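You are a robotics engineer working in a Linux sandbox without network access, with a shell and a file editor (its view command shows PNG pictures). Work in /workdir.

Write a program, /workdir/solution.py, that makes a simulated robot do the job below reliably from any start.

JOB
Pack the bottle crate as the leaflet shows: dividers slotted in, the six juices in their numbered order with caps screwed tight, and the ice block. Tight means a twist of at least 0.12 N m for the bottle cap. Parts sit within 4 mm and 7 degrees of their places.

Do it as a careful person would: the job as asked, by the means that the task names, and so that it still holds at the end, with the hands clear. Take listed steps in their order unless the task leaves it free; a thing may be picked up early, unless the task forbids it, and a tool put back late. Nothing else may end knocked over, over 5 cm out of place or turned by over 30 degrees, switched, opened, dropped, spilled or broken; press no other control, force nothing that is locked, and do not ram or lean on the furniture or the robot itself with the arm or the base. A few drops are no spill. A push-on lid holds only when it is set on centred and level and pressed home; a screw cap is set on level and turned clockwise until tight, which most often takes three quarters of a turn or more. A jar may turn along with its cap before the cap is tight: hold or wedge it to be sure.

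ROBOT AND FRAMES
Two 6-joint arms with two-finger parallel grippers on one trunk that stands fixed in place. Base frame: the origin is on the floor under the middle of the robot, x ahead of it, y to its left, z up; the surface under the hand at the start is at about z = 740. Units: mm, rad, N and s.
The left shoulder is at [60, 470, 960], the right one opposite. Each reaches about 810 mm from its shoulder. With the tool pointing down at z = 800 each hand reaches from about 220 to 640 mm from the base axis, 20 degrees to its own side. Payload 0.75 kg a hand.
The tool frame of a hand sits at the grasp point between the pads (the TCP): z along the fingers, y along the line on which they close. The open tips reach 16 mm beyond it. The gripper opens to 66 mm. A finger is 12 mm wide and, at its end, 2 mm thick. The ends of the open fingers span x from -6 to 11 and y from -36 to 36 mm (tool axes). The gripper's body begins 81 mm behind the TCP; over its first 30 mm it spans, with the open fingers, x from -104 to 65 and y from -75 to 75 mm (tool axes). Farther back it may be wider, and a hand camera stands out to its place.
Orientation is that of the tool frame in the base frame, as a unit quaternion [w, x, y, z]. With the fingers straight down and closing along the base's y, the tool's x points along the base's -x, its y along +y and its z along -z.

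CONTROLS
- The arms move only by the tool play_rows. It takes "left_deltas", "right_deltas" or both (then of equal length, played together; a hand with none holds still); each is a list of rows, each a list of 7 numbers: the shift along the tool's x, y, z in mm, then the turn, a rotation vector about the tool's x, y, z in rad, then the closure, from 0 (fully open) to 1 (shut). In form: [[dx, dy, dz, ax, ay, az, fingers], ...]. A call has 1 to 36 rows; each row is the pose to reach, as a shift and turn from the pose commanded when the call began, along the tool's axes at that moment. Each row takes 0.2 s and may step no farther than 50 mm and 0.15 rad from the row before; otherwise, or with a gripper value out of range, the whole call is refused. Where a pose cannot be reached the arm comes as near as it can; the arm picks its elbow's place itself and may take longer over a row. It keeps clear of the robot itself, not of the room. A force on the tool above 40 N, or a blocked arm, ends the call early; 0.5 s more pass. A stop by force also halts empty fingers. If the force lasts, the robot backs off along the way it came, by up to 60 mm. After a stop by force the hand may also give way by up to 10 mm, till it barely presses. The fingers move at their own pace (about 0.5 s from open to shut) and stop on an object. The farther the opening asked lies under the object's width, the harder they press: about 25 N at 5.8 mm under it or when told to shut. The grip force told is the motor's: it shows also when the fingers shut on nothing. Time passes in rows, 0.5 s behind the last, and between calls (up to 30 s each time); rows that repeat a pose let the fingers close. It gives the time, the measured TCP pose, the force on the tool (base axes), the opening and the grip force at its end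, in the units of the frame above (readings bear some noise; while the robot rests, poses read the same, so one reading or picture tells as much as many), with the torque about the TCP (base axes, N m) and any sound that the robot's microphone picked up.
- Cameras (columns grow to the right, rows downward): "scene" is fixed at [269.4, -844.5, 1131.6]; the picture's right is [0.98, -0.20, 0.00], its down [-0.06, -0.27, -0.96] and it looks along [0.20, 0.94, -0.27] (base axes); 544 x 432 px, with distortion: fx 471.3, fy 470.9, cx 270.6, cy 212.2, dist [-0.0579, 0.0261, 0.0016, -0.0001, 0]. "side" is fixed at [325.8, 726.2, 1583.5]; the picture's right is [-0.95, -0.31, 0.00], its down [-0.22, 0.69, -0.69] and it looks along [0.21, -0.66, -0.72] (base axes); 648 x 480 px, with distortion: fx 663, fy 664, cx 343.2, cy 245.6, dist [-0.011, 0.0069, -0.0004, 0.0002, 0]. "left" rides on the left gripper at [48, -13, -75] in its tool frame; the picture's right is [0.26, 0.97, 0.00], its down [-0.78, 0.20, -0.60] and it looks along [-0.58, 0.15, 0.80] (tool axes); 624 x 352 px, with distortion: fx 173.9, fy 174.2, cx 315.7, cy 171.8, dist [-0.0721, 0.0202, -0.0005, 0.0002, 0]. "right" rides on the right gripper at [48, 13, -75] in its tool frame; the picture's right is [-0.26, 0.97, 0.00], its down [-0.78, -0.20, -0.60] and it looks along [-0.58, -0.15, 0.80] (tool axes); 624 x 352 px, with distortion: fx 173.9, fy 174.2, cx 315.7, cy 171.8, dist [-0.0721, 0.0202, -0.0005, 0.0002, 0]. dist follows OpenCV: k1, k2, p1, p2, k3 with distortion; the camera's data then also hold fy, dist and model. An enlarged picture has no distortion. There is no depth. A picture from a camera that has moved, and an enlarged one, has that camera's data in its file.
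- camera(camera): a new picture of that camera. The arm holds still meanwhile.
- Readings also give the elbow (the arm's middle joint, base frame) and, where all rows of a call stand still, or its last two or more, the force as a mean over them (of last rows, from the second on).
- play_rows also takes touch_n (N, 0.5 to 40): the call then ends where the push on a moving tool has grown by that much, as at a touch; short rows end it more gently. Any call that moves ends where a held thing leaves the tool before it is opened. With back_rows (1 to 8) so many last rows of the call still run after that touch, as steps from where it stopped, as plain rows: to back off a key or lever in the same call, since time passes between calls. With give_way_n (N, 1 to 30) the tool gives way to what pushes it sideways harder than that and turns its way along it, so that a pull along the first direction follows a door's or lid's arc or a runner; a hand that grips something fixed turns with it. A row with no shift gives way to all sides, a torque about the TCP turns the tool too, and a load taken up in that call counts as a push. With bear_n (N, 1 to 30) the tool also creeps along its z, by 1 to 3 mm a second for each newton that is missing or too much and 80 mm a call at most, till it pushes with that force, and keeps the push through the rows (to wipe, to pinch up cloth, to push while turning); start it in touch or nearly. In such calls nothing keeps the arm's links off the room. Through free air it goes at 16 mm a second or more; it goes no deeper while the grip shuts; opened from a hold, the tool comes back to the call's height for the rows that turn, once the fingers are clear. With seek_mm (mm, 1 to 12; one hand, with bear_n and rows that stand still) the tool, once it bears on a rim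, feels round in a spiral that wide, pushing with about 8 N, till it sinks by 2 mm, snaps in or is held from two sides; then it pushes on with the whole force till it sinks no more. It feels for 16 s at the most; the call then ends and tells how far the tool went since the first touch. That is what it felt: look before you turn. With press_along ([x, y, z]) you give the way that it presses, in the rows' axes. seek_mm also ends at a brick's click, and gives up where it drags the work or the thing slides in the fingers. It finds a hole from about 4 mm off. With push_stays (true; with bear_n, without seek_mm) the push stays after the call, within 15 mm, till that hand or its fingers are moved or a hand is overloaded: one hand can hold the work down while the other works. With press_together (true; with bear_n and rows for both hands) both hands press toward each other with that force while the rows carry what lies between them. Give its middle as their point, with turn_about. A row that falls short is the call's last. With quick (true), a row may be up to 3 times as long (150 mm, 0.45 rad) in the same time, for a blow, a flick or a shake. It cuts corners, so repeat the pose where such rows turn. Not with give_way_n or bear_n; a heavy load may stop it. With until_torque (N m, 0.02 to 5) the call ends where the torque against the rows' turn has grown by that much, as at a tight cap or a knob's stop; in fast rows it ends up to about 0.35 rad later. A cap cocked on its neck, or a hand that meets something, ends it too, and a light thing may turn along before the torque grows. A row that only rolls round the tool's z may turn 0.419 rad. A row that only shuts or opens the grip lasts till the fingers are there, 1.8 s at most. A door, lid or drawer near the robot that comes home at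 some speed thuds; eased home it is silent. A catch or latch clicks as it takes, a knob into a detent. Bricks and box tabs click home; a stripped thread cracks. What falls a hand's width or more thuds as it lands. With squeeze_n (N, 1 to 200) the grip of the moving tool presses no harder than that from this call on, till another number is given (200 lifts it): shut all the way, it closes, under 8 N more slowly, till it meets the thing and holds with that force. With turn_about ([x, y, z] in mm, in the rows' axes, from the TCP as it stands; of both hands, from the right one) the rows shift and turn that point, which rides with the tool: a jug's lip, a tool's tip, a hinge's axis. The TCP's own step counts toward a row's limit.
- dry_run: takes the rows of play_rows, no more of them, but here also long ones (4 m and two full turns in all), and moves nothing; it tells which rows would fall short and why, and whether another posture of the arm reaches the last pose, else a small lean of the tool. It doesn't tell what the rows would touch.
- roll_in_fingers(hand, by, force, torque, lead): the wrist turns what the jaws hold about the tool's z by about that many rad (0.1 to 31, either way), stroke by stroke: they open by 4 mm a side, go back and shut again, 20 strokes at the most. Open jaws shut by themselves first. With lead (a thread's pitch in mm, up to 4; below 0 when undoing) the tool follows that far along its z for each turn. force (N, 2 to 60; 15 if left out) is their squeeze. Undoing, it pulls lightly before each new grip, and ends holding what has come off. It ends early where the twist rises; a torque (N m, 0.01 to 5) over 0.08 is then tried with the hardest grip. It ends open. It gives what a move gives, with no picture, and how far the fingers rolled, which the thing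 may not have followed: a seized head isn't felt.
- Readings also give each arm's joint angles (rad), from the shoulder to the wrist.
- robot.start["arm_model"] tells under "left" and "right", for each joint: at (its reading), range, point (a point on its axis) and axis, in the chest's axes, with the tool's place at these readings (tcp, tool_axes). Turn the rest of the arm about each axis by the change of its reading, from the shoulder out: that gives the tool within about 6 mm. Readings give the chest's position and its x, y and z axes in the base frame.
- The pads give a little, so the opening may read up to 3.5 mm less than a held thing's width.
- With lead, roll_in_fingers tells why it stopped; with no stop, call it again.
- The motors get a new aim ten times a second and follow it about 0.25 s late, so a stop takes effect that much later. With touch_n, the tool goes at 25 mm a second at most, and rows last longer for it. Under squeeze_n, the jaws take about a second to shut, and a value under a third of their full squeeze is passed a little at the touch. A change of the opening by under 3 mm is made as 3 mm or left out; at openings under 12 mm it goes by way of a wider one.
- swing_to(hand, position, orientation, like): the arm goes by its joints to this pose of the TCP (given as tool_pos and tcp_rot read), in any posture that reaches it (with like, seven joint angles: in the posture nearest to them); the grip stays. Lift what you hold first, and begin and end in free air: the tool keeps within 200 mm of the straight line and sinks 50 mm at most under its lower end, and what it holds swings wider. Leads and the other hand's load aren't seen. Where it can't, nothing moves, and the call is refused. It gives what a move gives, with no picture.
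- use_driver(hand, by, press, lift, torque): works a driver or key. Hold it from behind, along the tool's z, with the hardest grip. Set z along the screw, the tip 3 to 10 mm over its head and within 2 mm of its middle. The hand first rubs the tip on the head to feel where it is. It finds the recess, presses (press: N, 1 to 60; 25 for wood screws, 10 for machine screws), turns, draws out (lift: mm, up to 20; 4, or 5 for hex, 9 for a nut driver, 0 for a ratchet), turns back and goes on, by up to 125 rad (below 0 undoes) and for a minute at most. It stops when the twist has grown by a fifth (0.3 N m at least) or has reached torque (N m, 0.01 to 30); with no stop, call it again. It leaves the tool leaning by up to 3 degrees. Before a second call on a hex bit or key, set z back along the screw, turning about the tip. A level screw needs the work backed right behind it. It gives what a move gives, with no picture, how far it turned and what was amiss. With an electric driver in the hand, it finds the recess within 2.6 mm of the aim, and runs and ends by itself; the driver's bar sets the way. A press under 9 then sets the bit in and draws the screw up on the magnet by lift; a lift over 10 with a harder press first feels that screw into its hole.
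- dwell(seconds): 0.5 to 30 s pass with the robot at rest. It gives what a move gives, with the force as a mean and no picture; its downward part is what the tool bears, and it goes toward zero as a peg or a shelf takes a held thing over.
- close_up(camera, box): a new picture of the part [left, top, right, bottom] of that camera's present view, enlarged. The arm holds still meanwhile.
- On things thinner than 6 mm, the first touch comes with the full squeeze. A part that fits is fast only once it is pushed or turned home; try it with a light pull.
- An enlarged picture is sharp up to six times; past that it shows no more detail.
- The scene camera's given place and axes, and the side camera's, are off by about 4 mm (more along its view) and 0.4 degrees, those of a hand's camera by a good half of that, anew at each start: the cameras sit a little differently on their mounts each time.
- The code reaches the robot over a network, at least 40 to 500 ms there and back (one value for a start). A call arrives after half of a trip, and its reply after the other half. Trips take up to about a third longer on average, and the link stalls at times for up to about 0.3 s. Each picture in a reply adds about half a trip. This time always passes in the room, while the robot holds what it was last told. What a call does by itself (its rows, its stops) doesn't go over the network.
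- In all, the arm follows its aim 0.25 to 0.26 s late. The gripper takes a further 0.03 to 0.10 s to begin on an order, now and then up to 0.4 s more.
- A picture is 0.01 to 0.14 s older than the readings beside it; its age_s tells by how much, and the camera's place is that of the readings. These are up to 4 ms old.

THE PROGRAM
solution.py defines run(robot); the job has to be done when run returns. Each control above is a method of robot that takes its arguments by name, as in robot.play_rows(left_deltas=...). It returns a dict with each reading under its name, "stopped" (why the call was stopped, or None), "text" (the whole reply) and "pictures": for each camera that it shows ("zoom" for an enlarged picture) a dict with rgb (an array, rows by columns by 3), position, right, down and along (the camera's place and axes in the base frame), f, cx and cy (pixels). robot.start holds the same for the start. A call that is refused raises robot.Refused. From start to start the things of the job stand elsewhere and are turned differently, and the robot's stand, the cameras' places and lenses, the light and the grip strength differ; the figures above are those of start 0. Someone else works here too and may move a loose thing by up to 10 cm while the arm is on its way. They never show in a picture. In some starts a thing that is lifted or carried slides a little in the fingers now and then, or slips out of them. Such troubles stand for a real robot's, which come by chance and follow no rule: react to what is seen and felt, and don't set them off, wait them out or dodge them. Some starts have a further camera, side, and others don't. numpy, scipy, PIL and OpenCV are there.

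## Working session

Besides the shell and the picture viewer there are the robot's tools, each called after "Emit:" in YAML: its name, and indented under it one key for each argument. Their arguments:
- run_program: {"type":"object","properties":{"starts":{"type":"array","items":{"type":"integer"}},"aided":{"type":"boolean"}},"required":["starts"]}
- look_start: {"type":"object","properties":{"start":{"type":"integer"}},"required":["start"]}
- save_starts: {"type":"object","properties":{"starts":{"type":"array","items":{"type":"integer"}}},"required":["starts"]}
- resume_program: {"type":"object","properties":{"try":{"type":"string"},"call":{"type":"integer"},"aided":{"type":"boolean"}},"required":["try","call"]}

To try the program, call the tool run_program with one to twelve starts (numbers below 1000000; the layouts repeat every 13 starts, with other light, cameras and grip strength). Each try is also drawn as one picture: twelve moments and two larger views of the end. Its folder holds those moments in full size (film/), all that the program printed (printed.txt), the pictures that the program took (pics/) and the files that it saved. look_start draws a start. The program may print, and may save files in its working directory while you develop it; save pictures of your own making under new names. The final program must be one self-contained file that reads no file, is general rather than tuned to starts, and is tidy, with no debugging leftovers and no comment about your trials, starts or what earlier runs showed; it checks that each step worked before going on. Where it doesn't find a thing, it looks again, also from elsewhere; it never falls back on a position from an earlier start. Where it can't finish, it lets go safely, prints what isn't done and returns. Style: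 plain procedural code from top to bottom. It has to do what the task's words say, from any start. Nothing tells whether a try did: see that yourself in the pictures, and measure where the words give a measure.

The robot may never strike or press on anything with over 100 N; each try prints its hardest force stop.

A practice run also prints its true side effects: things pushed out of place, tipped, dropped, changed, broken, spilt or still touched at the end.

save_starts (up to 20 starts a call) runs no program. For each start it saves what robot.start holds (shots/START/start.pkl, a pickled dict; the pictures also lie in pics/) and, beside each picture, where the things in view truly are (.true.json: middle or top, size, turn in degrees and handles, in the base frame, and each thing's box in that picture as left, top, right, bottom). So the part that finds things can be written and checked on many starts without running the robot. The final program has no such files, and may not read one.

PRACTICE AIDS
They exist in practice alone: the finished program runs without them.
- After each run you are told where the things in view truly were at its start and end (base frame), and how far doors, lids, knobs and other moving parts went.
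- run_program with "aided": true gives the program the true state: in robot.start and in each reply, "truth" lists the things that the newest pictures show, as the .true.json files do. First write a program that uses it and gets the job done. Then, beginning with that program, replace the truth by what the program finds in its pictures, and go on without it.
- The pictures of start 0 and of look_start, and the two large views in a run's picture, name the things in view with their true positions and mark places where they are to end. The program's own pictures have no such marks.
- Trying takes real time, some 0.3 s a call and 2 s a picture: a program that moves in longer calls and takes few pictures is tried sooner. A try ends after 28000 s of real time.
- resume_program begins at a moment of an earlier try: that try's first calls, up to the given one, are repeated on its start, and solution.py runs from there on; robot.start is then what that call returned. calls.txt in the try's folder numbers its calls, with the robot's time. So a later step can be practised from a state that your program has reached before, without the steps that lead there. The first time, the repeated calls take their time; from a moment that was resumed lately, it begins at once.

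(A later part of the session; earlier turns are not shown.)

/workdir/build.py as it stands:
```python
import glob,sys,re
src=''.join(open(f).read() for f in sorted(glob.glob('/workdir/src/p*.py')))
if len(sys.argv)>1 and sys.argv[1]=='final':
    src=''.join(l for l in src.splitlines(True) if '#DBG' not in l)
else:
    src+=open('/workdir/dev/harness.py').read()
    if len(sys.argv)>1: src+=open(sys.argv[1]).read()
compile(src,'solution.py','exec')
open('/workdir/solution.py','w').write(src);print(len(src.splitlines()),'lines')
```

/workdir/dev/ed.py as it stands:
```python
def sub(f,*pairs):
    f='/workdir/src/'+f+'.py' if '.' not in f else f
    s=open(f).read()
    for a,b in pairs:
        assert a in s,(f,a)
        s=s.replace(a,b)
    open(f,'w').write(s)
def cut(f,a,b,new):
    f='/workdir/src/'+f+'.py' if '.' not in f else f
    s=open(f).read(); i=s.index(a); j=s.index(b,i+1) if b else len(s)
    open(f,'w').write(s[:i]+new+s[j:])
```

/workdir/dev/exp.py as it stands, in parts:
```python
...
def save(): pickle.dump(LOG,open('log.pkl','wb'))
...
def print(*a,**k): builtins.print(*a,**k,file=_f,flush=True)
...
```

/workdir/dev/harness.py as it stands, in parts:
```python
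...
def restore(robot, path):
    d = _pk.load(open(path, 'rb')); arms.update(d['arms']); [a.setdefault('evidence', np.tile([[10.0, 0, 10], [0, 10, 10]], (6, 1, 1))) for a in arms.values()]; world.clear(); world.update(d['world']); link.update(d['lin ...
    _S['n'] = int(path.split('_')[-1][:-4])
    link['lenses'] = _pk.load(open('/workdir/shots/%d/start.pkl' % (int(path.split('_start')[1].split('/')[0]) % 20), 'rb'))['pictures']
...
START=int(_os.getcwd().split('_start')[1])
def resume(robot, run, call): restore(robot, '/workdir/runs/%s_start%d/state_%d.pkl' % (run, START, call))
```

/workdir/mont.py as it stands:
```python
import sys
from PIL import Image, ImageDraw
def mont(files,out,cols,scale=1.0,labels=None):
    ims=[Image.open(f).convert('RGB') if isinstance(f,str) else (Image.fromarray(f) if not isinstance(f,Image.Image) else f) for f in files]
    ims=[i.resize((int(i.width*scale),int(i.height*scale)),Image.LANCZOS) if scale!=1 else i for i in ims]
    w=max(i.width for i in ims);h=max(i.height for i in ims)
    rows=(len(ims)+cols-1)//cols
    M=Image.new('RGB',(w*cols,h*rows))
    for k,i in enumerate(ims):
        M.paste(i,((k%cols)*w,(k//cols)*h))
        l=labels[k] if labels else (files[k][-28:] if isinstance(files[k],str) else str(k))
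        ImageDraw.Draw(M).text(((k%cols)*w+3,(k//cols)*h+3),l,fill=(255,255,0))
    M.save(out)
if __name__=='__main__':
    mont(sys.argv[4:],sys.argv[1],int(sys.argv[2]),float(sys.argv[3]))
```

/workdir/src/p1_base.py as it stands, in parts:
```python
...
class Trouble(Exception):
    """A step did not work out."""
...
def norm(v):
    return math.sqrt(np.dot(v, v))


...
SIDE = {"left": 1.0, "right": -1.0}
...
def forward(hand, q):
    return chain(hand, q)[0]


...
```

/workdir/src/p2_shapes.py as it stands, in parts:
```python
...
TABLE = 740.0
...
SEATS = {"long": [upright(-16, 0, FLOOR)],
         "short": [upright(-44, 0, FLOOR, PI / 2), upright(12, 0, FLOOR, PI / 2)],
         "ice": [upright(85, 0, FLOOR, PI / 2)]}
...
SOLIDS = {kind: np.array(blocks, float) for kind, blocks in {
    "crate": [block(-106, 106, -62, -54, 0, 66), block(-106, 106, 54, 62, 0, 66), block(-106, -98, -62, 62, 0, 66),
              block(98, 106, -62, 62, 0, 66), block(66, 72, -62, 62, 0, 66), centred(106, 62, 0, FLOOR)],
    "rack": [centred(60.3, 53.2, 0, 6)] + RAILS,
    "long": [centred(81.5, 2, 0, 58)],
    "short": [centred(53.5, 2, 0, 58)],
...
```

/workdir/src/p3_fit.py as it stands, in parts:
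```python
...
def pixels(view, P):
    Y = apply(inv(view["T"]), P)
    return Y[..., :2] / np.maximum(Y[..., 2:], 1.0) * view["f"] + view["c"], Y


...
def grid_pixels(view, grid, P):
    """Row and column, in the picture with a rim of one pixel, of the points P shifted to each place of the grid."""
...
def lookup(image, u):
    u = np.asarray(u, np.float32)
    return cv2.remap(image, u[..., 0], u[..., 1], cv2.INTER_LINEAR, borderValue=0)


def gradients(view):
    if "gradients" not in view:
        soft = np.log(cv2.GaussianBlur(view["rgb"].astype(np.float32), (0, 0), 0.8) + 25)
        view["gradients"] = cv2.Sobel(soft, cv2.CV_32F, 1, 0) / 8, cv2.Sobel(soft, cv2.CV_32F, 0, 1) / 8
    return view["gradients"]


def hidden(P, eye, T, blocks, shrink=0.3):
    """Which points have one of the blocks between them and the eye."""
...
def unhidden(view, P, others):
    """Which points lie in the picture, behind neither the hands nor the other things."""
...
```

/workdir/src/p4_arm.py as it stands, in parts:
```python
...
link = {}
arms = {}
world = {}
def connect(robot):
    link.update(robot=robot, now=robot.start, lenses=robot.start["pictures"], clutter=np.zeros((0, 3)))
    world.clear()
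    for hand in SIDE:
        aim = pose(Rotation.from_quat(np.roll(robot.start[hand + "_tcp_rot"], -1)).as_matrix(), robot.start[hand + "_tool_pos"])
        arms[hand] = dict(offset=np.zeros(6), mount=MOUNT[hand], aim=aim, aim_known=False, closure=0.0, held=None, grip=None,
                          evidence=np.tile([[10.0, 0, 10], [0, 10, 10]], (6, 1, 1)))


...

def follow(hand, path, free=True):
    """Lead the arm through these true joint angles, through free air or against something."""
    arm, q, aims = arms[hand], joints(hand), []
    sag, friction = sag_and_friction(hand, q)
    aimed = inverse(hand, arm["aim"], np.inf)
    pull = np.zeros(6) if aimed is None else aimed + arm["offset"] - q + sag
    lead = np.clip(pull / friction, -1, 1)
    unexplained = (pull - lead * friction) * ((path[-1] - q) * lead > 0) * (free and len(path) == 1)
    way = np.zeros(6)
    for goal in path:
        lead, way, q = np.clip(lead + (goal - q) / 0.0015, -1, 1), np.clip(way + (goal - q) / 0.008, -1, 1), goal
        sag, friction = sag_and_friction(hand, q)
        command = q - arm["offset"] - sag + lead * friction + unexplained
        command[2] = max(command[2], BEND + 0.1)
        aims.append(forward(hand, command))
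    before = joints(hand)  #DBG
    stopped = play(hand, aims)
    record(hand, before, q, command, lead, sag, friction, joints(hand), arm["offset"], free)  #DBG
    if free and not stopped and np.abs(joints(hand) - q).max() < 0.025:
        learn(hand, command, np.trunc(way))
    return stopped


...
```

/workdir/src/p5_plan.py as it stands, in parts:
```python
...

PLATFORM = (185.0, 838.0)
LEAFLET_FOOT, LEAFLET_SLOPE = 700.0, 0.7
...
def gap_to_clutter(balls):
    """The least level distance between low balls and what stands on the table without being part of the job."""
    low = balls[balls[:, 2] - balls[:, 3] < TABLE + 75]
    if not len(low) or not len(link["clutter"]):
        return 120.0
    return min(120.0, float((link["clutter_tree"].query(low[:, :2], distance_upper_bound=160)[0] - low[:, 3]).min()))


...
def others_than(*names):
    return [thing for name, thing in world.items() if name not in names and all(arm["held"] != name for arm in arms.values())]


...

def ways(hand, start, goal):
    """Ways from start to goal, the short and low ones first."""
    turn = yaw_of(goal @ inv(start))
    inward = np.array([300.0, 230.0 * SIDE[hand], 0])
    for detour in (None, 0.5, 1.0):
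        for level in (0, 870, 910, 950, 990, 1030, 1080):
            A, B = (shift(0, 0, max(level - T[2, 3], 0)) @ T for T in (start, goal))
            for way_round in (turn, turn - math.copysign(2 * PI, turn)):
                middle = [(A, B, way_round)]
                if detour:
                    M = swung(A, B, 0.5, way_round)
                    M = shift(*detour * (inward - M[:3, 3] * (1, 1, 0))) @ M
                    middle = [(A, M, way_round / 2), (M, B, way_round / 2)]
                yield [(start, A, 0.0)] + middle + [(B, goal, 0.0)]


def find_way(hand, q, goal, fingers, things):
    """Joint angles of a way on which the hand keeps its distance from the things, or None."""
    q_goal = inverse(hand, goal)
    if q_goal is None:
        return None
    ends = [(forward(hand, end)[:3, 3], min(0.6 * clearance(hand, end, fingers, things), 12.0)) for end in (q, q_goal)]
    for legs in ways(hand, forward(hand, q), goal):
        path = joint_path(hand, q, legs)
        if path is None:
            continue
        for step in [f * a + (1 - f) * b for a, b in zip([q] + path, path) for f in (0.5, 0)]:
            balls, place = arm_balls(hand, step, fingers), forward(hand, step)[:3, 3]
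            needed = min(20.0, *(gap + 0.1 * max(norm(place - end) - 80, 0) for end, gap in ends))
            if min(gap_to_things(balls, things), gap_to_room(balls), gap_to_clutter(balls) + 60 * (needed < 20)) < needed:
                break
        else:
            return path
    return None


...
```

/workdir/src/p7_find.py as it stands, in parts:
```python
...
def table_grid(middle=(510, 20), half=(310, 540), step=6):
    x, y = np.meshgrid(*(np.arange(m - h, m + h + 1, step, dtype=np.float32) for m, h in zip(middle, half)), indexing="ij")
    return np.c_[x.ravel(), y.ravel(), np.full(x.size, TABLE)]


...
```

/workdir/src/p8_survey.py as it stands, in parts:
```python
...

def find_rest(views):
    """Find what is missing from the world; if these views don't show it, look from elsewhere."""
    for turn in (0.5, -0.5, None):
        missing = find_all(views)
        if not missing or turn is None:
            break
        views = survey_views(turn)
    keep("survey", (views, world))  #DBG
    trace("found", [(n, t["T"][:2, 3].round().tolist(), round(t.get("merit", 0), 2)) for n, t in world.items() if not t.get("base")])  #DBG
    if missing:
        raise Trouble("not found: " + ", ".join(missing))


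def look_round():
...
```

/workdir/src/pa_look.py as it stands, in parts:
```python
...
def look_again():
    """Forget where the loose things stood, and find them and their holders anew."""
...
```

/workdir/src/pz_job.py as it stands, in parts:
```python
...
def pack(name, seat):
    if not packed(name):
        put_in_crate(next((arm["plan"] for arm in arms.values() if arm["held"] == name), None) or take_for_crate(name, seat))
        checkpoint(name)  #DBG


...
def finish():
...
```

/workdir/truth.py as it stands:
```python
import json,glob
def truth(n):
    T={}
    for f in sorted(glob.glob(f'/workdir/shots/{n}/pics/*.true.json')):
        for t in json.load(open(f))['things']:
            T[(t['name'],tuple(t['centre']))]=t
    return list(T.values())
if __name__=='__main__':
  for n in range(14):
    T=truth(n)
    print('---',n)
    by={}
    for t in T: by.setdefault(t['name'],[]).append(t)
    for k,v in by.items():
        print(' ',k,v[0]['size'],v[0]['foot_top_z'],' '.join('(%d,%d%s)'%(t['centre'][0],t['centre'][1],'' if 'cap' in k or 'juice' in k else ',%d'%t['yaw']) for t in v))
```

Emit:
resume_program:
  try: "021_start2"
  call: 441

```text
start 2: the program ran to its end; ended at 700 s after 19 calls; force stops 0; side effects: day ice is still touched; picture: runs/038_start2/film.png
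truly, at the start (base frame, mm): bottle crate middle [536.0, -14.0, 773.0], turned -95.0 degrees; long divider middle [697.0, -311.0, 775.0], turned -85.0 degrees; short divider middle [626.0, -318.0, 775.0], turned -85.0 degrees; short divider middle [662.0, -314.0, 775.0], turned -85.0 degrees; ice block middle [643.0, -13.0, 784.0], turned 93.0 degrees; juice bottle middle [398.0, 60.0, 804.0], turned -39.0 degrees; juice bottle middle [452.0, 237.0, 804.0], turned -104.0 degrees; juice bottle middle [272.0, 223.0, 804.0], turned -147.0 degrees; juice bottle middle [670.0, 170.0, 804.0], turned -76.0 degrees; juice bottle middle [550.0, 174.0, 804.0], turned 97.0 degrees; juice bottle middle [667.0, 91.0, 804.0], turned 104.0 degrees; bottle cap middle [507.0, -185.0, 748.0], turned -84.0 degrees; bottle cap middle [339.0, -266.0, 748.0], turned 26.0 degrees; bottle cap middle [423.0, -181.0, 748.0], turned -77.0 degrees; bottle cap middle [315.0, -148.0, 748.0], turned -50.0 degrees; bottle cap middle [362.0, -77.0, 748.0], turned -27.0 degrees
truly, at the end (base frame, mm): bottle crate middle [349.0, -39.0, 773.0], turned -52.0 degrees; long divider middle [339.0, -27.0, 775.0], turned -52.0 degrees; short divider middle [356.0, -48.0, 775.0], turned -142.0 degrees; ice block middle [607.0, -137.0, 856.0], turned 65.0 degrees; juice bottle middle [283.0, -1.0, 810.0], turned -50.0 degrees; juice bottle middle [316.0, -43.0, 810.0], turned -141.0 degrees; juice bottle middle [351.0, -88.0, 810.0], turned 128.0 degrees; juice bottle middle [327.0, 35.0, 810.0], turned -141.0 degrees; juice bottle middle [363.0, -10.0, 810.0], turned 36.0 degrees; juice bottle middle [396.0, -52.0, 810.0], turned 122.0 degrees; bottle cap middle [507.0, -185.0, 748.0], turned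 -84.0 degrees; bottle cap middle [339.0, -266.0, 748.0], turned 26.0 degrees; bottle cap middle [423.0, -181.0, 748.0], turned -77.0 degrees; bottle cap middle [315.0, -148.0, 748.0], turned -50.0 degrees; bottle cap middle [252.0, -220.0, 748.0], turned 67.0 degrees; bottle cap middle [408.0, -318.0, 748.0], turned 143.0 degrees
```

```bash
cd /workdir && cut -c1-260 runs/038_start2/out.txt
```

```text
#441 t660 c1 plan ice right lean 45.00 cost 3.89 drop 0.00 <450.0 -440.0 740.0 y94.1 t0.0> []
#443 t664 c2 refind ice right <643.9 -10.9 739.2 y92.9 t0.3> 0.97 180 moved [ 1.4  1.  -0.8] 
#445 t668 c2 at grip ice [ 0.3 -0.3  0.1] [ 0.1  0.  -0.3]
#446 t670 c2 shut ice 21.30 32.90
#450 t676 c2 in 80 <642.3 -36.9 901.4 y49.6 t45.1> None [8.5, 3.3, -3.6] <588.5 -166.7 897.9 y62.3 t44.7> <585.4 -163.0 899.1 y63.3 t45.0> 21.30
#453 t684 c2 in 60 <645.4 -35.7 881.3 y49.6 t44.9> None [6.9, 2.9, -4.7] <587.5 -165.2 875.8 y62.1 t44.6> <587.6 -162.2 879.0 y63.4 t44.9> 21.30
#456 t691 c2 in 45 <646.2 -33.7 869.7 y49.7 t45.3> None [8.3, 2.9, -4.8] <590.1 -162.9 866.1 y61.9 t45.0> <588.0 -160.8 866.4 y63.4 t45.2> 21.30
#459 t698 c2 in 34 <646.5 -34.9 855.2 y49.1 t45.0> None [6.8, 3.4, -4.9] <591.7 -164.2 854.1 y61.9 t44.8> <588.4 -161.5 852.9 y63.0 t45.0> 21.30
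#460 t700 c2 END
```

```bash
cd /workdir && cat dev/lib.py; ls runs/035_start2*/k_*survey.pkl; cat > dev/clut.py <<'E'
import pickle,glob,sys,numpy as np
src=''.join(open(f).read() for f in sorted(glob.glob('src/p*.py')))
exec(src)
out=[]
for f in sys.argv[1:]:
    views,w=pickle.load(open(f,'rb'))
    world.clear(); world.update(w)
    g=table_grid((470,0),(280,560),2); n=(281,561)
    ims=[];ws=[]
    for v in views:
        u,Y=pixels(v,g); ok=unhidden(v,g.astype(float),[])
        im=lookup(v['rgb'],u.reshape(*n,2)).astype(np.float32); ims.append(np.where(ok.reshape(n)[...,None],im,np.nan))
    med=np.nan_to_num(np.nanmedian(np.array(ims),0)).astype(np.uint8)
    cnt=np.isfinite(np.array(ims)[...,0]).sum(0)
    out.append(np.hstack([med,np.dstack([cnt*40]*3).astype(np.uint8)])[::-1,::-1])
    out[-1]=out[-1]
cv2.imwrite('m.png',np.vstack(out)[...,::-1])
E
python3 -W ignore dev/clut.py $(for s in 20 21 22 23; do ls runs/035_start$s/k_*survey.pkl | sort -V | head -1; done)
```

```text
import glob,pickle,sys,json,time
sys.path.append('/workdir')
from mont import mont
for f in sorted(glob.glob('/workdir/src/p*.py')): exec(compile(open(f).read(),f,'exec'))
record=truth_error=trace=show=keep=checkpoint=lambda *a:None
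np.set_printoptions(precision=2,suppress=True,linewidth=170)
def oldview(l):
    p=l['pic'];U,_,V=np.linalg.svd(np.array([p['right'],p['down'],p['along']],float).T);T=pose(U@V,p['position'])
    v=dict(rgb=p['rgb'],f=p['f'],c=np.array([p['cx'],p['cy']]),T=T,told=T,hand=l['cam'],hands=[],slack=FIXED)
    if l['cam'] in SIDE:
        h=l['cam'];M=MOUNT0[h];v['q']=inverse(h,T@inv(M),700);v['width']=l['r'][h+'_width'];v['hands']=[(inv(M),finger_blocks(v['width']))]
    return v
MOUNT0={'left':pose(rot([-0.5436,-0.4197,1.2653]),[47.46,-12.39,-74.52]),'right':pose(rot([-0.4477,-0.5841,1.7595]),[47.29,12.31,-75.47])}
def draw(view,things,others=(),s=1,gamma=1):
    img=view['rgb'] if gamma==1 else (255*(view['rgb']/255.)**gamma).astype(np.uint8)
    img=cv2.resize(img,None,fx=s,fy=s,interpolation=cv2.INTER_CUBIC) if s!=1 else img.copy()
    oo=[t for t in things if t['kind'] in SOLIDS]+[o for o in others if all(o.get('name')!=t.get('name') for t in things)]
    for t in things:
        e=seen_edges(view,t,oo)
        if len(e):
            u=project_edges(view,t['T'],e)[2]
            for x,y in ((u+.5)*s-.5).round().astype(int): img[y,x]=(0,255,0) if t['kind']!='bottle' else (0,255,255)
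    return img
from truth import truth
KIND={'bottle crate':'crate','long divider':'long','short divider':'short','ice block':'ice','juice bottle':'bottle','bottle cap':'cap'}
def true_things(n):
    return [dict(name='t%d'%i,kind=KIND[t['name']],T=upright(t['centre'][0],t['centre'][1],t['foot_top_z'][0],t['yaw']*DEG),slack=STANDING) for i,t in enumerate(truth(n%13))]

def load_survey(n):
    L=pickle.load(open(f'/workdir/runs/008_start{n}/log.pkl','rb'))
    for h in SIDE: arms[h]=dict(offset=np.zeros(6),mount=MOUNT[h],held=None)
    V=[]
    for l in L:
        if l['cam'] in SIDE:
            v=oldview(l);v['read']=inverse(v['hand'],v['T']@inv(MOUNT[v['hand']]),np.inf);v['slack']=CALIBRATED
            if l['tag']=='survey': V.append(v)
            elif v['width']>60:
                globals()['zoom']=lambda h,b:v
                assert measure_mount(v['hand'])
    for v in V: refresh(v);v['hands']=[(inv(arms[v['hand']]['mount']),finger_blocks(66))]
    return V
STARTS=(7,8,9,10,11,12,14,15,16,17,18,19)

def load_state(path):
    d=pickle.load(open('/workdir/runs/'+path,'rb')); arms.update(d['arms']); world.clear(); world.update(d['world']); link.update(d['link'])
def trace(*a): print(*[('<%.0f %.0f %.0f y%.0f>'%(*x[:3,3],yaw_of(x)/DEG) if isinstance(x,np.ndarray) and x.shape==(4,4) else '%.2f'%x if isinstance(x,float) else x) for x in a])
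runs/035_start20/k_138_survey.pkl
runs/035_start20/k_44_survey.pkl
runs/035_start21/k_43_survey.pkl
runs/035_start22/k_206_survey.pkl
runs/035_start22/k_234_survey.pkl
runs/035_start22/k_267_survey.pkl
runs/035_start22/k_336_survey.pkl
runs/035_start22/k_360_survey.pkl
runs/035_start22/k_384_survey.pkl
runs/035_start22/k_408_survey.pkl
runs/035_start22/k_432_survey.pkl
runs/035_start22/k_456_survey.pkl
runs/035_start22/k_45_survey.pkl
runs/035_start22/k_480_survey.pkl
runs/035_start22/k_504_survey.pkl
runs/035_start23/k_45_survey.pkl
runs/035_start23/k_608_survey.pkl
runs/035_start23/k_854_survey.pkl
```

View /workdir/m.png

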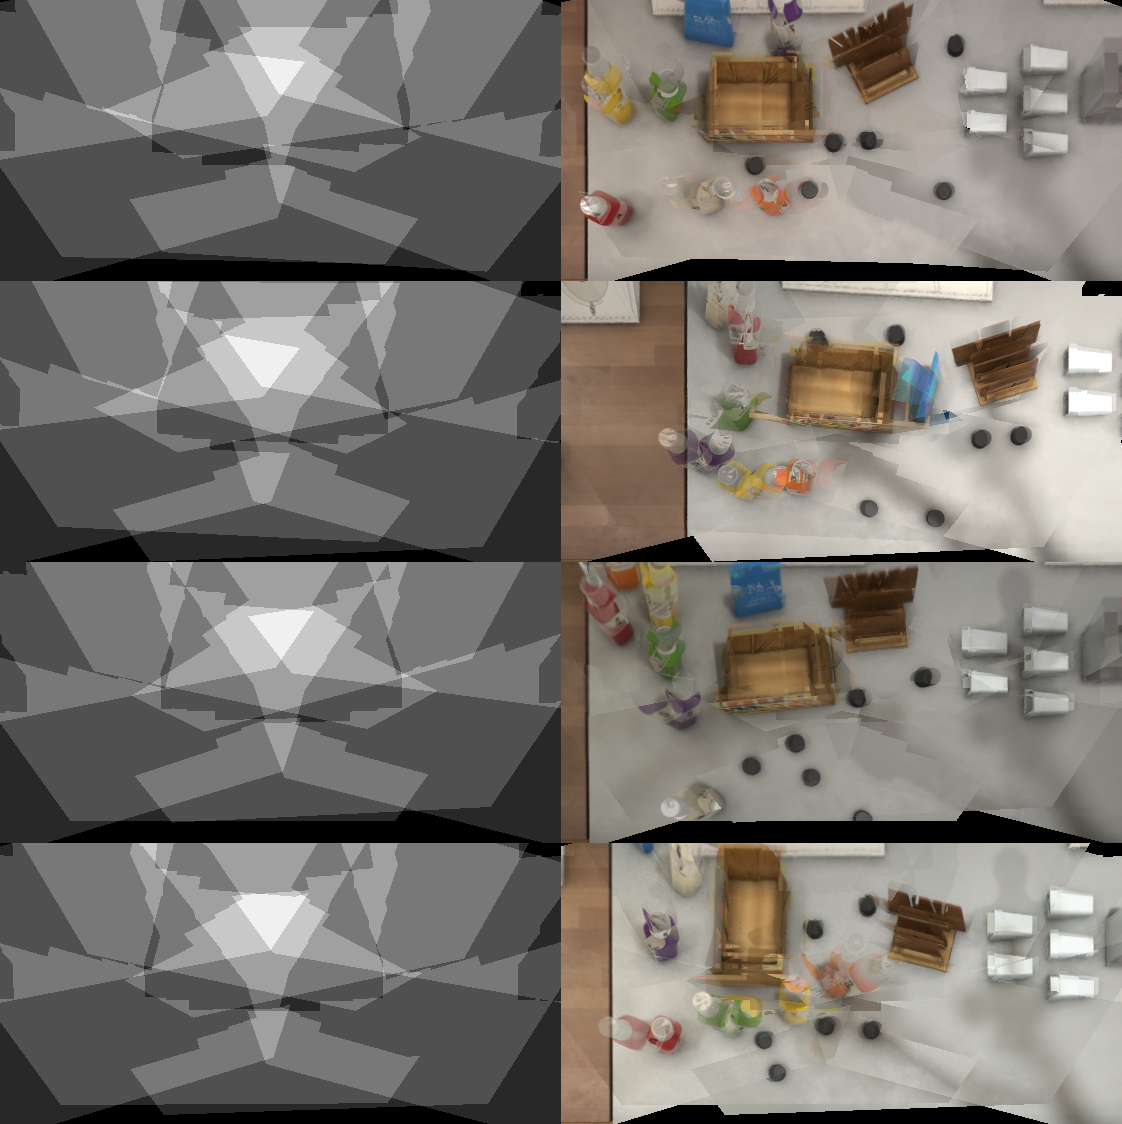

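```bash
cd /workdir && python3 - <<'E'
exec(open('dev/ed.py').read())
sub('p8_survey',('''def find_rest(views):''','''def find_clutter(views):
    """Note the places on the table that show edges from all sides, though no thing of the job stands there."""
    grid = table_grid((440, 0), (240, 560), 8)
    plain, busy = np.zeros((2, len(grid)))
    for view in views:
        seen = unhidden(view, grid, [])
        for thing in others_than():
            seen &= ~hidden(grid, view["T"][:3, 3], thing["T"], SOLIDS[thing["kind"]], -16.0)
        edges = cv2.dilate((np.hypot(*gradients(view)).max(2) > 0.04).astype(np.uint8), np.ones((13, 13), np.uint8))
        found = np.pad(edges, 1)[grid_pixels(view, grid, np.zeros((1, 3)))][:, 0] > 0
        plain += seen & ~found
        busy += seen & found
    cluttered = grid[(busy > 1) & (plain == 0), :2]
    link["clutter"] = cKDTree(cluttered) if len(cluttered) else None


def find_rest(views):'''),
('''        raise Trouble("not found: " + ", ".join(missing))
''','''        raise Trouble("not found: " + ", ".join(missing))
    find_clutter(views)
'''))
sub('p4_arm',('clutter=np.zeros((0, 3)))','clutter=None)'))
sub('p5_plan',('not len(link["clutter"]):','not link["clutter"]:'),('link["clutter_tree"].query','link["clutter"].query'))
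E
cat > dev/clut.py <<'E'
import pickle,glob,sys,numpy as np,time
exec(open('dev/lib.py').read())
out=[]
for f in sys.argv[1:]:
    views,w=pickle.load(open(f,'rb'))
    world.clear(); world.update(w)
    for h in SIDE: arms[h]=dict(held=None)
    t=time.time(); find_clutter(views); print(time.time()-t, bool(link['clutter']))
    g=table_grid((470,0),(280,560),2); n=(281,561)
    ims=[];ws=[]
    for v in views:
        u,Y=pixels(v,g); ok=unhidden(v,g.astype(float),[])
        im=lookup(v['rgb'],u.reshape(*n,2)).astype(np.float32); ims.append(np.where(ok.reshape(n)[...,None],im,np.nan))
    med=np.nan_to_num(np.nanmedian(np.array(ims),0)).astype(np.uint8)
    for x,y in link['clutter'].data: cv2.circle(med,(int((y+560)/2),int((x-190)/2)),1,(255,0,0),-1)
    out.append(med[::-1,::-1])
cv2.imwrite('m.png',np.vstack([np.hstack(out[i:i+2]) for i in range(0,len(out),2)])[...,::-1])
E
python3 -W ignore dev/clut.py $(for s in 20 21 22 23; do ls runs/035_start$s/k_*survey.pkl | sort -V | head -1; done) runs/035_start22/k_504_survey.pkl runs/035_start23/k_854_survey.pkl
```

```text
1.7075774669647217 True
1.4714233875274658 True
1.4831020832061768 True
1.4872992038726807 True
1.1960022449493408 True
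1.307265281677246 True
```

View /workdir/m.png

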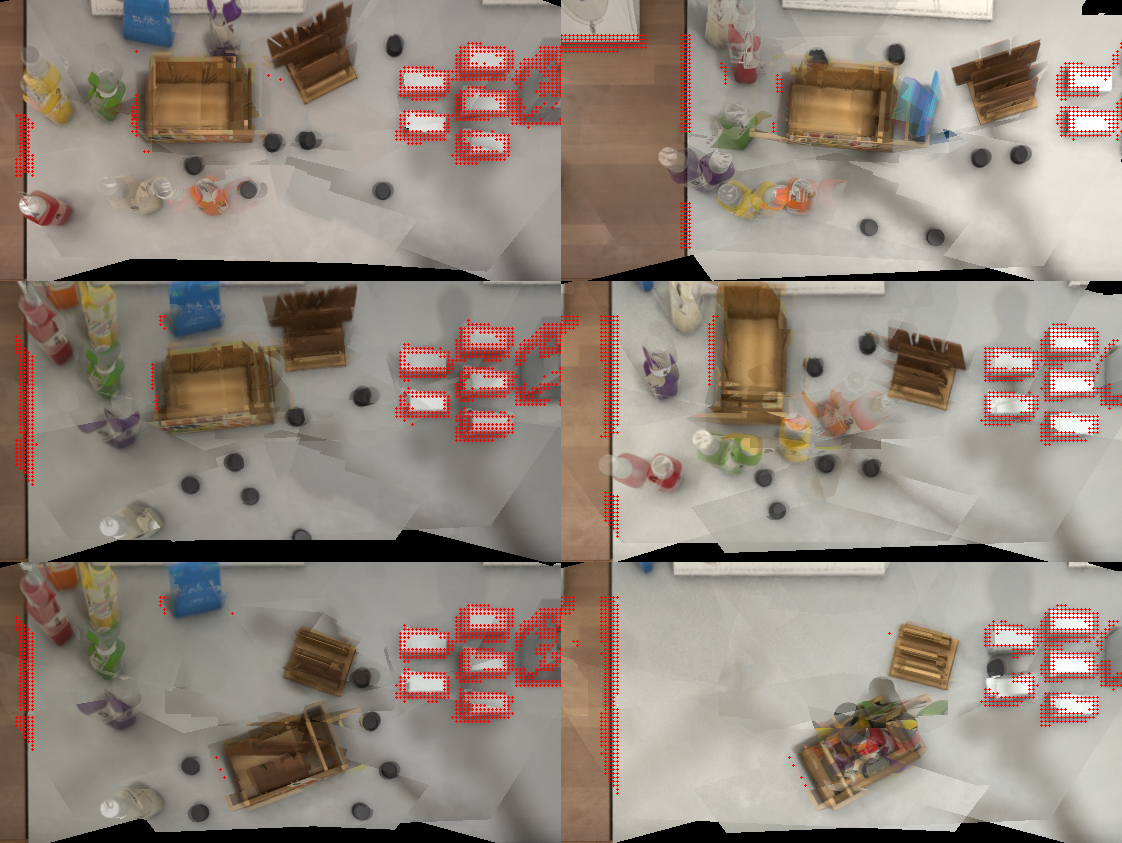

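```bash
cd /workdir && python3 - <<'E'
exec(open('dev/ed.py').read())
sub('p8_survey',('SOLIDS[thing["kind"]], -16.0)','SOLIDS[thing["kind"]], -16.0 if thing["kind"] == "cap" else -36.0)'),
('''    link["clutter"] = cKDTree(cluttered) if len(cluttered) else None''','''    cluttered = cluttered[(cdist(cluttered, cluttered) < 20).sum(1) > 5]
    link["clutter"] = cKDTree(cluttered) if len(cluttered) else None'''),
('''grid = table_grid((440, 0), (240, 560), 8)
    plain, busy''','''grid = table_grid((440, 0), (240, 560), 9)
    plain, busy'''))
sub('p4_arm',('''    way = np.zeros(6)
    for goal in path:
''','''    way = np.zeros(6)
    for goal in in_short_steps(q, path):
'''),
('''def follow(hand, path, free=True):''','''def in_short_steps(q, path):
    """The same path with steps that the shoulder and the elbow keep up with."""
    for goal in path:
        yield from np.linspace(q, goal, int(np.abs((goal - q)[1:3] / (0.075, 0.14)).max()) + 2)[1:]
        q = goal


def follow(hand, path, free=True):'''))
sub('p5_plan',('''def ways(hand, start, goal):
    """Ways from start to goal, the short and low ones first."""''','''def ways(hand, start, goal, lowest):
    """Ways from start to goal that cross the table at this height or above, the short and low ones first."""'''),
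('for level in (0, 870, 910, 950, 990, 1030, 1080):','for level in [lowest] + [z for z in (870, 910, 950, 990, 1030, 1080) if z > lowest + 10]:'),
('''    for legs in ways(hand, forward(hand, q), goal):
''','''    start = forward(hand, q)
    hanging = max(-(fingers[:, :3] @ T[2, :3]).min() for T in (start, goal))
    for legs in ways(hand, start, goal, TABLE + CARRY + hanging if norm(goal[:3, 3] - start[:3, 3]) > 50 else 0.0):
'''),
('PLATFORM = (185.0, 838.0)','CARRY = 55.0\nPLATFORM = (185.0, 838.0)'))
E
python3 -W ignore dev/clut.py $(for s in 20 21 22 23; do ls runs/035_start$s/k_*survey.pkl | sort -V | head -1; done) runs/035_start22/k_504_survey.pkl runs/035_start23/k_854_survey.pkl; python3 - <<'E'
s=open('/workdir/dev/harness.py').read()
s=s.replace("link.update(robot=robot, now=robot.start)","link.update(robot=robot, now=robot.start); link['clutter'] = None if isinstance(link['clutter'], np.ndarray) else link['clutter']")
open('/workdir/dev/harness.py','w').write(s)
E
cat > dev/t9.py <<'E'
def dev_run(robot):
    resume(robot,'021',{2:441,4:379}[START])
    look_again()
    pack("ice", SEATS["ice"][0])
    finish()
E
python3 build.py dev/t9.py; grep -n clutter dev/mock.py
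```

```text
1.6553623676300049 True
1.4514915943145752 True
1.2741618156433105 True
1.1673846244812012 True
1.1926953792572021 True
1.1746273040771484 True
2470 lines
68:    link.update(clutter=np.zeros((0,3)),now={h+'_contact_force':0 for h in SIDE}|{h+'_grip_force':0 for h in SIDE})
```

View /workdir/m.png

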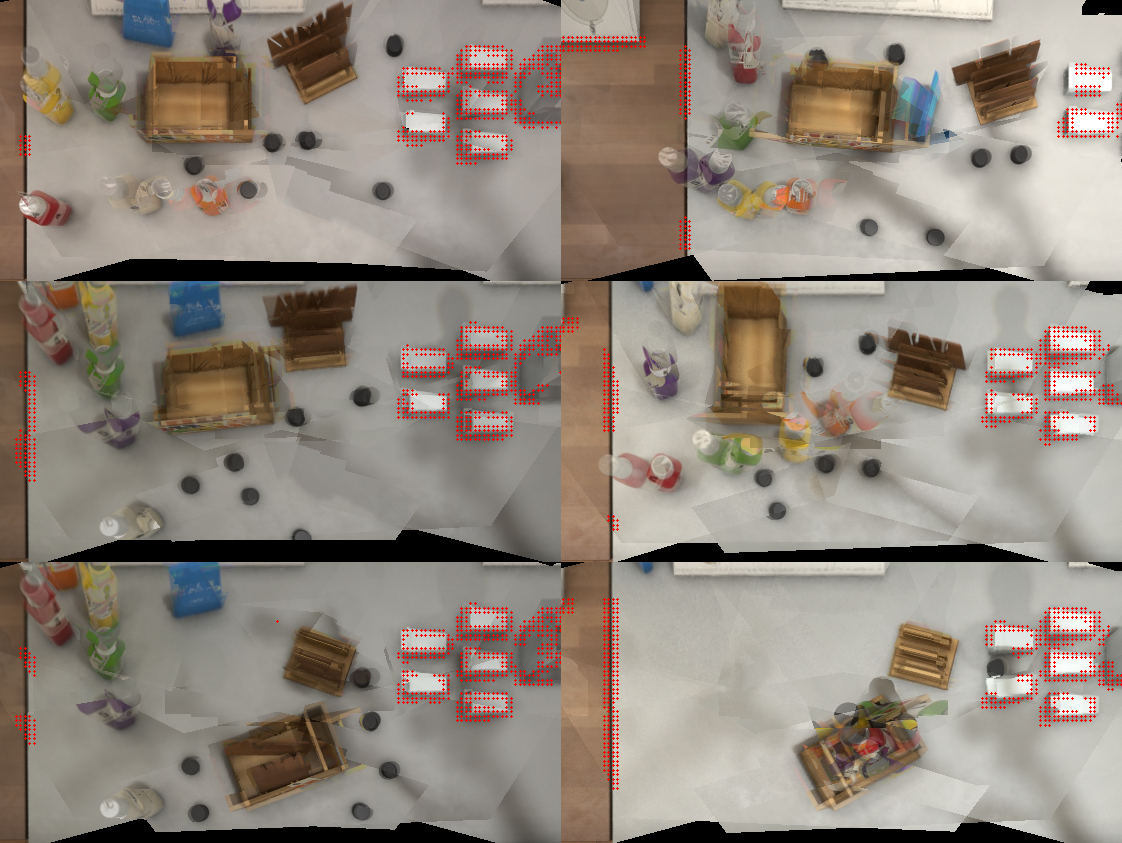

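Emit:
resume_program:
  try: "021_start2"
  call: 441
  aided: true

```text
start 2: the program ran to its end; ended at 808 s after 79 calls; force stops 0; side effects: none; picture: runs/039_start2/film.png
truly, at the start (base frame, mm): bottle crate middle [536.0, -14.0, 773.0], turned -95.0 degrees; long divider middle [697.0, -311.0, 775.0], turned -85.0 degrees; short divider middle [626.0, -318.0, 775.0], turned -85.0 degrees; short divider middle [662.0, -314.0, 775.0], turned -85.0 degrees; ice block middle [643.0, -13.0, 784.0], turned 93.0 degrees; juice bottle middle [398.0, 60.0, 804.0], turned -39.0 degrees; juice bottle middle [452.0, 237.0, 804.0], turned -104.0 degrees; juice bottle middle [272.0, 223.0, 804.0], turned -147.0 degrees; juice bottle middle [670.0, 170.0, 804.0], turned -76.0 degrees; juice bottle middle [550.0, 174.0, 804.0], turned 97.0 degrees; juice bottle middle [667.0, 91.0, 804.0], turned 104.0 degrees; bottle cap middle [507.0, -185.0, 748.0], turned -84.0 degrees; bottle cap middle [339.0, -266.0, 748.0], turned 26.0 degrees; bottle cap middle [423.0, -181.0, 748.0], turned -77.0 degrees; bottle cap middle [315.0, -148.0, 748.0], turned -50.0 degrees; bottle cap middle [362.0, -77.0, 748.0], turned -27.0 degrees
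truly, at the end (base frame, mm): bottle crate middle [349.0, -39.0, 773.0], turned -52.0 degrees; long divider middle [339.0, -27.0, 775.0], turned -52.0 degrees; short divider middle [357.0, -49.0, 775.0], turned -142.0 degrees; short divider middle [321.0, -4.0, 775.0], turned -142.0 degrees; ice block middle [399.0, -107.0, 790.0], turned 38.0 degrees; juice bottle middle [283.0, -1.0, 810.0], turned -50.0 degrees; juice bottle middle [316.0, -43.0, 810.0], turned -141.0 degrees; juice bottle middle [350.0, -88.0, 810.0], turned 128.0 degrees; juice bottle middle [327.0, 35.0, 810.0], turned -141.0 degrees; juice bottle middle [362.0, -9.0, 810.0], turned 37.0 degrees; juice bottle middle [396.0, -52.0, 810.0], turned 123.0 degrees; bottle cap middle [507.0, -185.0, 748.0], turned -84.0 degrees; bottle cap middle [339.0, -266.0, 748.0], turned 26.0 degrees; bottle cap middle [423.0, -181.0, 748.0], turned -77.0 degrees; bottle cap middle [315.0, -148.0, 748.0], turned -50.0 degrees; bottle cap middle [252.0, -220.0, 748.0], turned 67.0 degrees
Not done: the bottle 1 has no tight cap; the bottle 2 has no tight cap; the bottle 3 has no tight cap; the bottle 4 has no tight cap; the bottle 5 has no tight cap; the bottle 6 has no tight cap.
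```

```bash
cd /workdir && cut -c1-260 runs/039_start2/out.txt
```

```text
#457 t687 c10 find near crate <347.6 -38.9 740.0 y-51.5 t0.1> [(0.92, 1072), (0.92, 1072), (0.91, 1028), (0.84, 1041)] TRUE [349.0, -39.0, 773.0] y-52.0 t0 err [-1.4  0.1 -0. ] 0.5
#457 t687 c12 find near rack <579.4 -325.4 739.9 y-85.7 t0.0> [(0.76, 1128), (0.76, 1128), (0.76, 1127), (0.77, 1119)] 
#457 t687 c17 found [('crate', [348.0, -39.0], 0), ('rack', [579.0, -325.0], np.float64(0.53)), ('ice', [645.0, -12.0], np.float64(0.85)), ('cap 1', [251.0, -221.0], np.float64(0.89)), ('cap 2', [507.0, -184.0], np.float64(0.88)), ('cap 3', [338.0, -266.0], np
#457 t687 c19 plan ice right lean 45.00 cost 4.03 drop 0.00 <350.0 -420.0 740.0 y94.0 t0.0> []
#459 t709 c19 refind ice right <643.9 -10.5 739.1 y93.0 t0.2> 0.97 176 moved [-1.2  1.3 -0.9] TRUE [643.0, -13.0, 784.0] y93.0 t0 err [ 1.   2.7 -0.9] 0.0
#463 t715 c19 at grip ice [ 0.4  0.6 -0.6] [ 0.1  0.1 -0.2]
#464 t716 c19 shut ice 21.70 32.70
#467 t724 c20 held ice [0.91] 1 in hand [-7.2  0.7  6.4] [ 0.  -2.9 -1.6] TRUE [352.0, -413.0, 808.0] y92.0 t1 err [-2.6  3.4  1.7] 3.6
#469 t727 c20 set down ice <351.7 -421.1 740.5 y94.1 t0.5>
#471 t731 c21 plan ice right lean 0.00 cost 0.73 drop 12.00 <400.5 -105.4 746.0 y38.5 t0.0> []
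#474 t736 c22 refind ice right <352.6 -423.0 738.4 y92.0 t0.3> 0.86 174 moved [ 0.9 -2.  -1.6] TRUE [353.0, -423.0, 784.0] y92.0 t0 err [-0.6 -0.  -1.6] 0.0
#476 t740 c22 at grip ice [ 0.1  0.3 -0.9] [-0.1 -0.   0.1]
#477 t742 c22 shut ice 21.30 32.70
#482 t753 c23 held ice [0.95] 2 in hand [-0.9  0.  -2.4] [-0.4 -0.4 -0.4] TRUE [402.0, -104.0, 933.0] y38.0 t1 err [-0.7  1.  -0.2] 0.8
#482 t753 c23 line up [2.4 1.9 0.6] [ 0.4 -0.1 -0.1]
#483 t757 c23 lowered 74.00 [-0.1 -0.9 -2.2] [-1.8, -1.9, -1.3]
#485 t757 c25 held ice [0.93] 2 in hand [-0.2 -0.1 -0.1] [-0.3  0.4 -0.1] TRUE [401.0, -108.0, 855.0] y38.0 t1 err [-1.   1.2  0.4] 1.1
#485 t757 c25 line up [-0.9 -0.8 -2.2] [0.1 0.7 0.7]
#490 t762 c26 held ice [0.95] 2 in hand [ 0.   0.1 -0.1] [0.2 0.1 0. ] TRUE [399.0, -107.0, 858.0] y37.0 t0 err [-0.5  1.5 -0. ] 1.0
#490 t762 c26 line up [-1.7  1.3 -0.6] [-0.2  0.5 -0.6]
#495 t767 c28 held ice [0.95] 2 in hand [-0.  0.  0.] [-0.1  0.1  0.1] TRUE [402.0, -107.0, 858.0] y38.0 t1 err [-1.   1.5  0.1] 0.5
#495 t767 c28 line up [ 0.9 -1.2  0.1] [ 0.3 -0.1  0.2]
#500 t773 c29 held ice [0.93] 2 in hand [0.1 0.  0. ] [ 0.2 -0.2 -0. ] TRUE [399.0, -106.0, 857.0] y38.0 t0 err [-0.5  1.   0.1] 0.5
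#500 t773 c29 line up [-0.4  2.  -0.7] [-0.1 -0.4 -0.1]
#504 t780 c29 lowered 53.00 [-0.6  0.3 -1.6] [0.1, 1.6, 0.5]
#506 t780 c31 held ice [0.93] 2 in hand [-0.1 -0.1  0.3] [-0.2  0.2  0.1] TRUE [400.0, -107.0, 835.0] y38.0 t0 err [-0.7  0.8 -0.1] 0.6
#506 t780 c31 entered -0.94 [-1.   0.1 -1.4]
#507 t784 c31 lowered 40.67 [-1.3 -0.2 -1.5] [0.6, 0.8, -0.9]
#508 t785 c31 lowered 28.33 [-1.3  0.1 -1.6] [0.2, 0.5, 1.0]
#509 t786 c31 lowered 16.00 [-1.2  0.3 -0.9] [0.4, 0.7, -0.6]
#514 t790 c32 seated ice 2 [-2.2  1.1 -0.1] [ 0.4 -0.1  0.3] 0.98 219 [0.2 0.2 0.6] TRUE [399.0, -107.0, 790.0] y38.0 t0 err [-0.8  0.8 -0.2] 0.7
#514 t790 c32 CHECKPOINT ice
#520 t808 c32 END
```

```bash
cd /workdir && python3 -c "
from PIL import Image
im=Image.open('runs/039_start2/film.png'); print(im.size); im.crop((0,600,1280,1000)).resize((1920,600)).save('m.png')"; sed -i 's/clutter=np.zeros((0,3))/clutter=None/' dev/mock.py; cat dev/mock.py | head -100; cat build.py
```

```text
(1280, 1000)
exec(open('/workdir/dev/lib.py').read())
import traceback
VERB=False
M={}
_t=trace
def trace(*a):
    if VERB and a[0] in('plan','slide'): _t('   ',*a)
def note(*a): M['log'].append(' '.join(str(x) for x in a)); VERB and print(*a)
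def joints(hand): return M['q'][hand].copy()
def width(hand): return M['w'][hand]
def fix_aim(hand): pass
def follow(hand,path,free=True):
    fn=sys._getframe(1).f_code.co_name
    if fn=='slide': fn=sys._getframe(2).f_code.co_name
    arm=arms[hand]; held=arm['held']
    M['w'][hand]=max(M['w'][hand],0) if arm['closure']==1 else 66*(1-arm['closure'])
    fingers=finger_balls(width(hand))
    if fn!='slide_thing':
      for q in path:
        b=arm_balls(hand,q,fingers); g=min(gap_to_things(b,others_than()),gap_to_room(b))
        if g<1 and fn not in('twist',) and 'hook_over' not in [f.name for f in traceback.extract_stack()]: note('HIT',fn,hand,'%.1f'%g,[t['name'] for t in others_than() if gap_to_things(b,[t])<1]); break
    for q in path:
        g=gap_between_arms(coarse_arm(hand,q),coarse_arm(OTHER[hand],joints(OTHER[hand])))
        if g<5: note('ARMS',fn,hand,'%.0f'%g); break
    M['rows']+=len(path)+3.5
    M['q'][hand]=path[-1]
def set_fingers(hand,opening,**o):
    arms[hand]['closure']=1-opening/66; M['w'][hand]=opening; M['rows']+=6; return opening
def take_hold(hand,name,thickness):
    arms[hand]['closure']=1;M['w'][hand]=thickness; M['picks'].append(name.replace('bottle ','b').replace('cap ','c').replace('short ','s')+hand[0].upper()+'%d'%round(lean_of(tool(hand))/DEG))
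def look_at(hand,name): return True
def look_into_crate(hand,points):
    w=watch(OTHER[hand],points); M['watch'].append(int(w))
    if not w: note('unwatched',arms[hand]['held'])
def measure_held(hand,over_crate=False,bottle=None):
    points = apply(held_things()[0]["T"], THING_BALLS[held_things()[0]["kind"]][::3, :3])
    if bottle: points = np.vstack([points, apply(world[bottle]["T"], NECK_TOP[::2, :3])])
    if over_crate: look_into_crate(hand,points)
    return True
def seat_error(hand,name,seat): return np.eye(4)
link['now']={}
def twist(hand,angle,sink=0.0):
    q=joints(hand); qs=[]
    for f in np.linspace(0,1,int(abs(angle)/0.39)+2): p=q.copy(); p[5]-=SIDE[hand]*angle*f; qs.append(p)
    follow(hand,qs); return 0
def cap_height(*a): return 115.5
def tighten(hand,bottle,turned=0): twist(hand,5.2);twist(hand,-2.2);M['rows']+=150;return 8
def layout(n):
    rng=np.random.default_rng(n); world.clear(); k={'bottle':0,'cap':0}; tt=true_things(n%13)
    for t in tt:
        if t['kind'] in k: k[t['kind']]+=1; t['name']='%s %d'%(t['kind'],k[t['kind']])
        else: t['name']=t['kind']
        if t['kind'] not in('long','short'): world[t['name']]=t
    L=[t for t in tt if t['kind']=='long'][0]['T']; S=[t for t in tt if t['kind']=='short'][0]['T']
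    if (inv(L)@S)[1,3]>0: L=L@upright(0,0,0,PI)
    world['rack']=new_thing('rack','rack',L@shift(0,-36,-6)); M['home']=world['rack']['T']
    for name,y in RACK_SLOTS.items(): world[name]=dict(new_thing(name,name.split()[0],world['rack']['T']@shift(0,y,6)),base='rack',seat=shift(0,y,6))
    def free(name,T):
        b=moved_balls(T,THING_BALLS[name.split()[0]]); return gap_to_things(b,[t for t in others_than(name) if t.get('base')!=name])>12 and b[:,0].min()>215 and b[:,0].max()<760
    while 'cap 6' not in world:
        T=upright(rng.uniform(260,660),rng.uniform(-300,100),740)
        if free('cap 6',T): world['cap 6']=new_thing('cap 6','cap',T)
    if n>=13:
        for name in rng.permutation(BOTTLES+CAPS+['ice','crate','rack']):
            for _ in range(20):
                T=upright(*rng.uniform(-50,50,2),0)@world[name]['T']@upright(0,0,0,rng.uniform(-1,1)*(0.2 if name in('crate','rack') else 3))
                if free(name,T) and (name!='rack' or T[0,3]<670): put_down(str(name),T); break
    link.update(clutter=None,now={h+'_contact_force':0 for h in SIDE}|{h+'_grip_force':0 for h in SIDE})
    M.update(q={},w={},log=[],rows=0,picks=[],watch=[])
    for h in SIDE:
        arms[h]=dict(offset=np.zeros(6),mount=MOUNT[h],closure=0,held=None,grip=None,aim_known=True); M['q'][h]=inverse(h,resting_pose(h)); M['w'][h]=66
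if __name__=='__main__':
  args=sys.argv[1:]
  if 'v' in args: VERB=True; args.remove('v')
  for n in ([int(a) for a in args] if len(args)!=1 or '-' not in args[0] else range(*map(int,args[0].split('-')))):
    layout(n); t=time.process_time(); res='ok'; c0=world['crate']['T']
    try:
        pack_crate()
        for hand in SIDE: travel(hand, resting_pose(hand))
    except Trouble as e: res='FAIL '+str(e); VERB and traceback.print_exc()
    c=world['crate']['T'];r=inv(M['home'])@world['rack']['T']
    from collections import Counter
    print(n,res,'cpu %.0f sim %.0f'%(time.process_time()-t,M['rows']*.2),'crate (%.0f,%.0f,%.0f)'%(*c[:2,3],yaw_of(c)/DEG),'rack %.0f/%.0f'%(norm(r[:3,3]),yaw_of(r)/DEG),len(M['picks']),' '.join(M['picks']),dict(Counter(M['log'])),flush=True)
import glob,sys,re
src=''.join(open(f).read() for f in sorted(glob.glob('/workdir/src/p*.py')))
if len(sys.argv)>1 and sys.argv[1]=='final':
    src=''.join(l for l in src.splitlines(True) if '#DBG' not in l)
else:
    src+=open('/workdir/dev/harness.py').read()
    if len(sys.argv)>1: src+=open(sys.argv[1]).read()
compile(src,'solution.py','exec')
open('/workdir/solution.py','w').write(src);print(len(src.splitlines()),'lines')
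```

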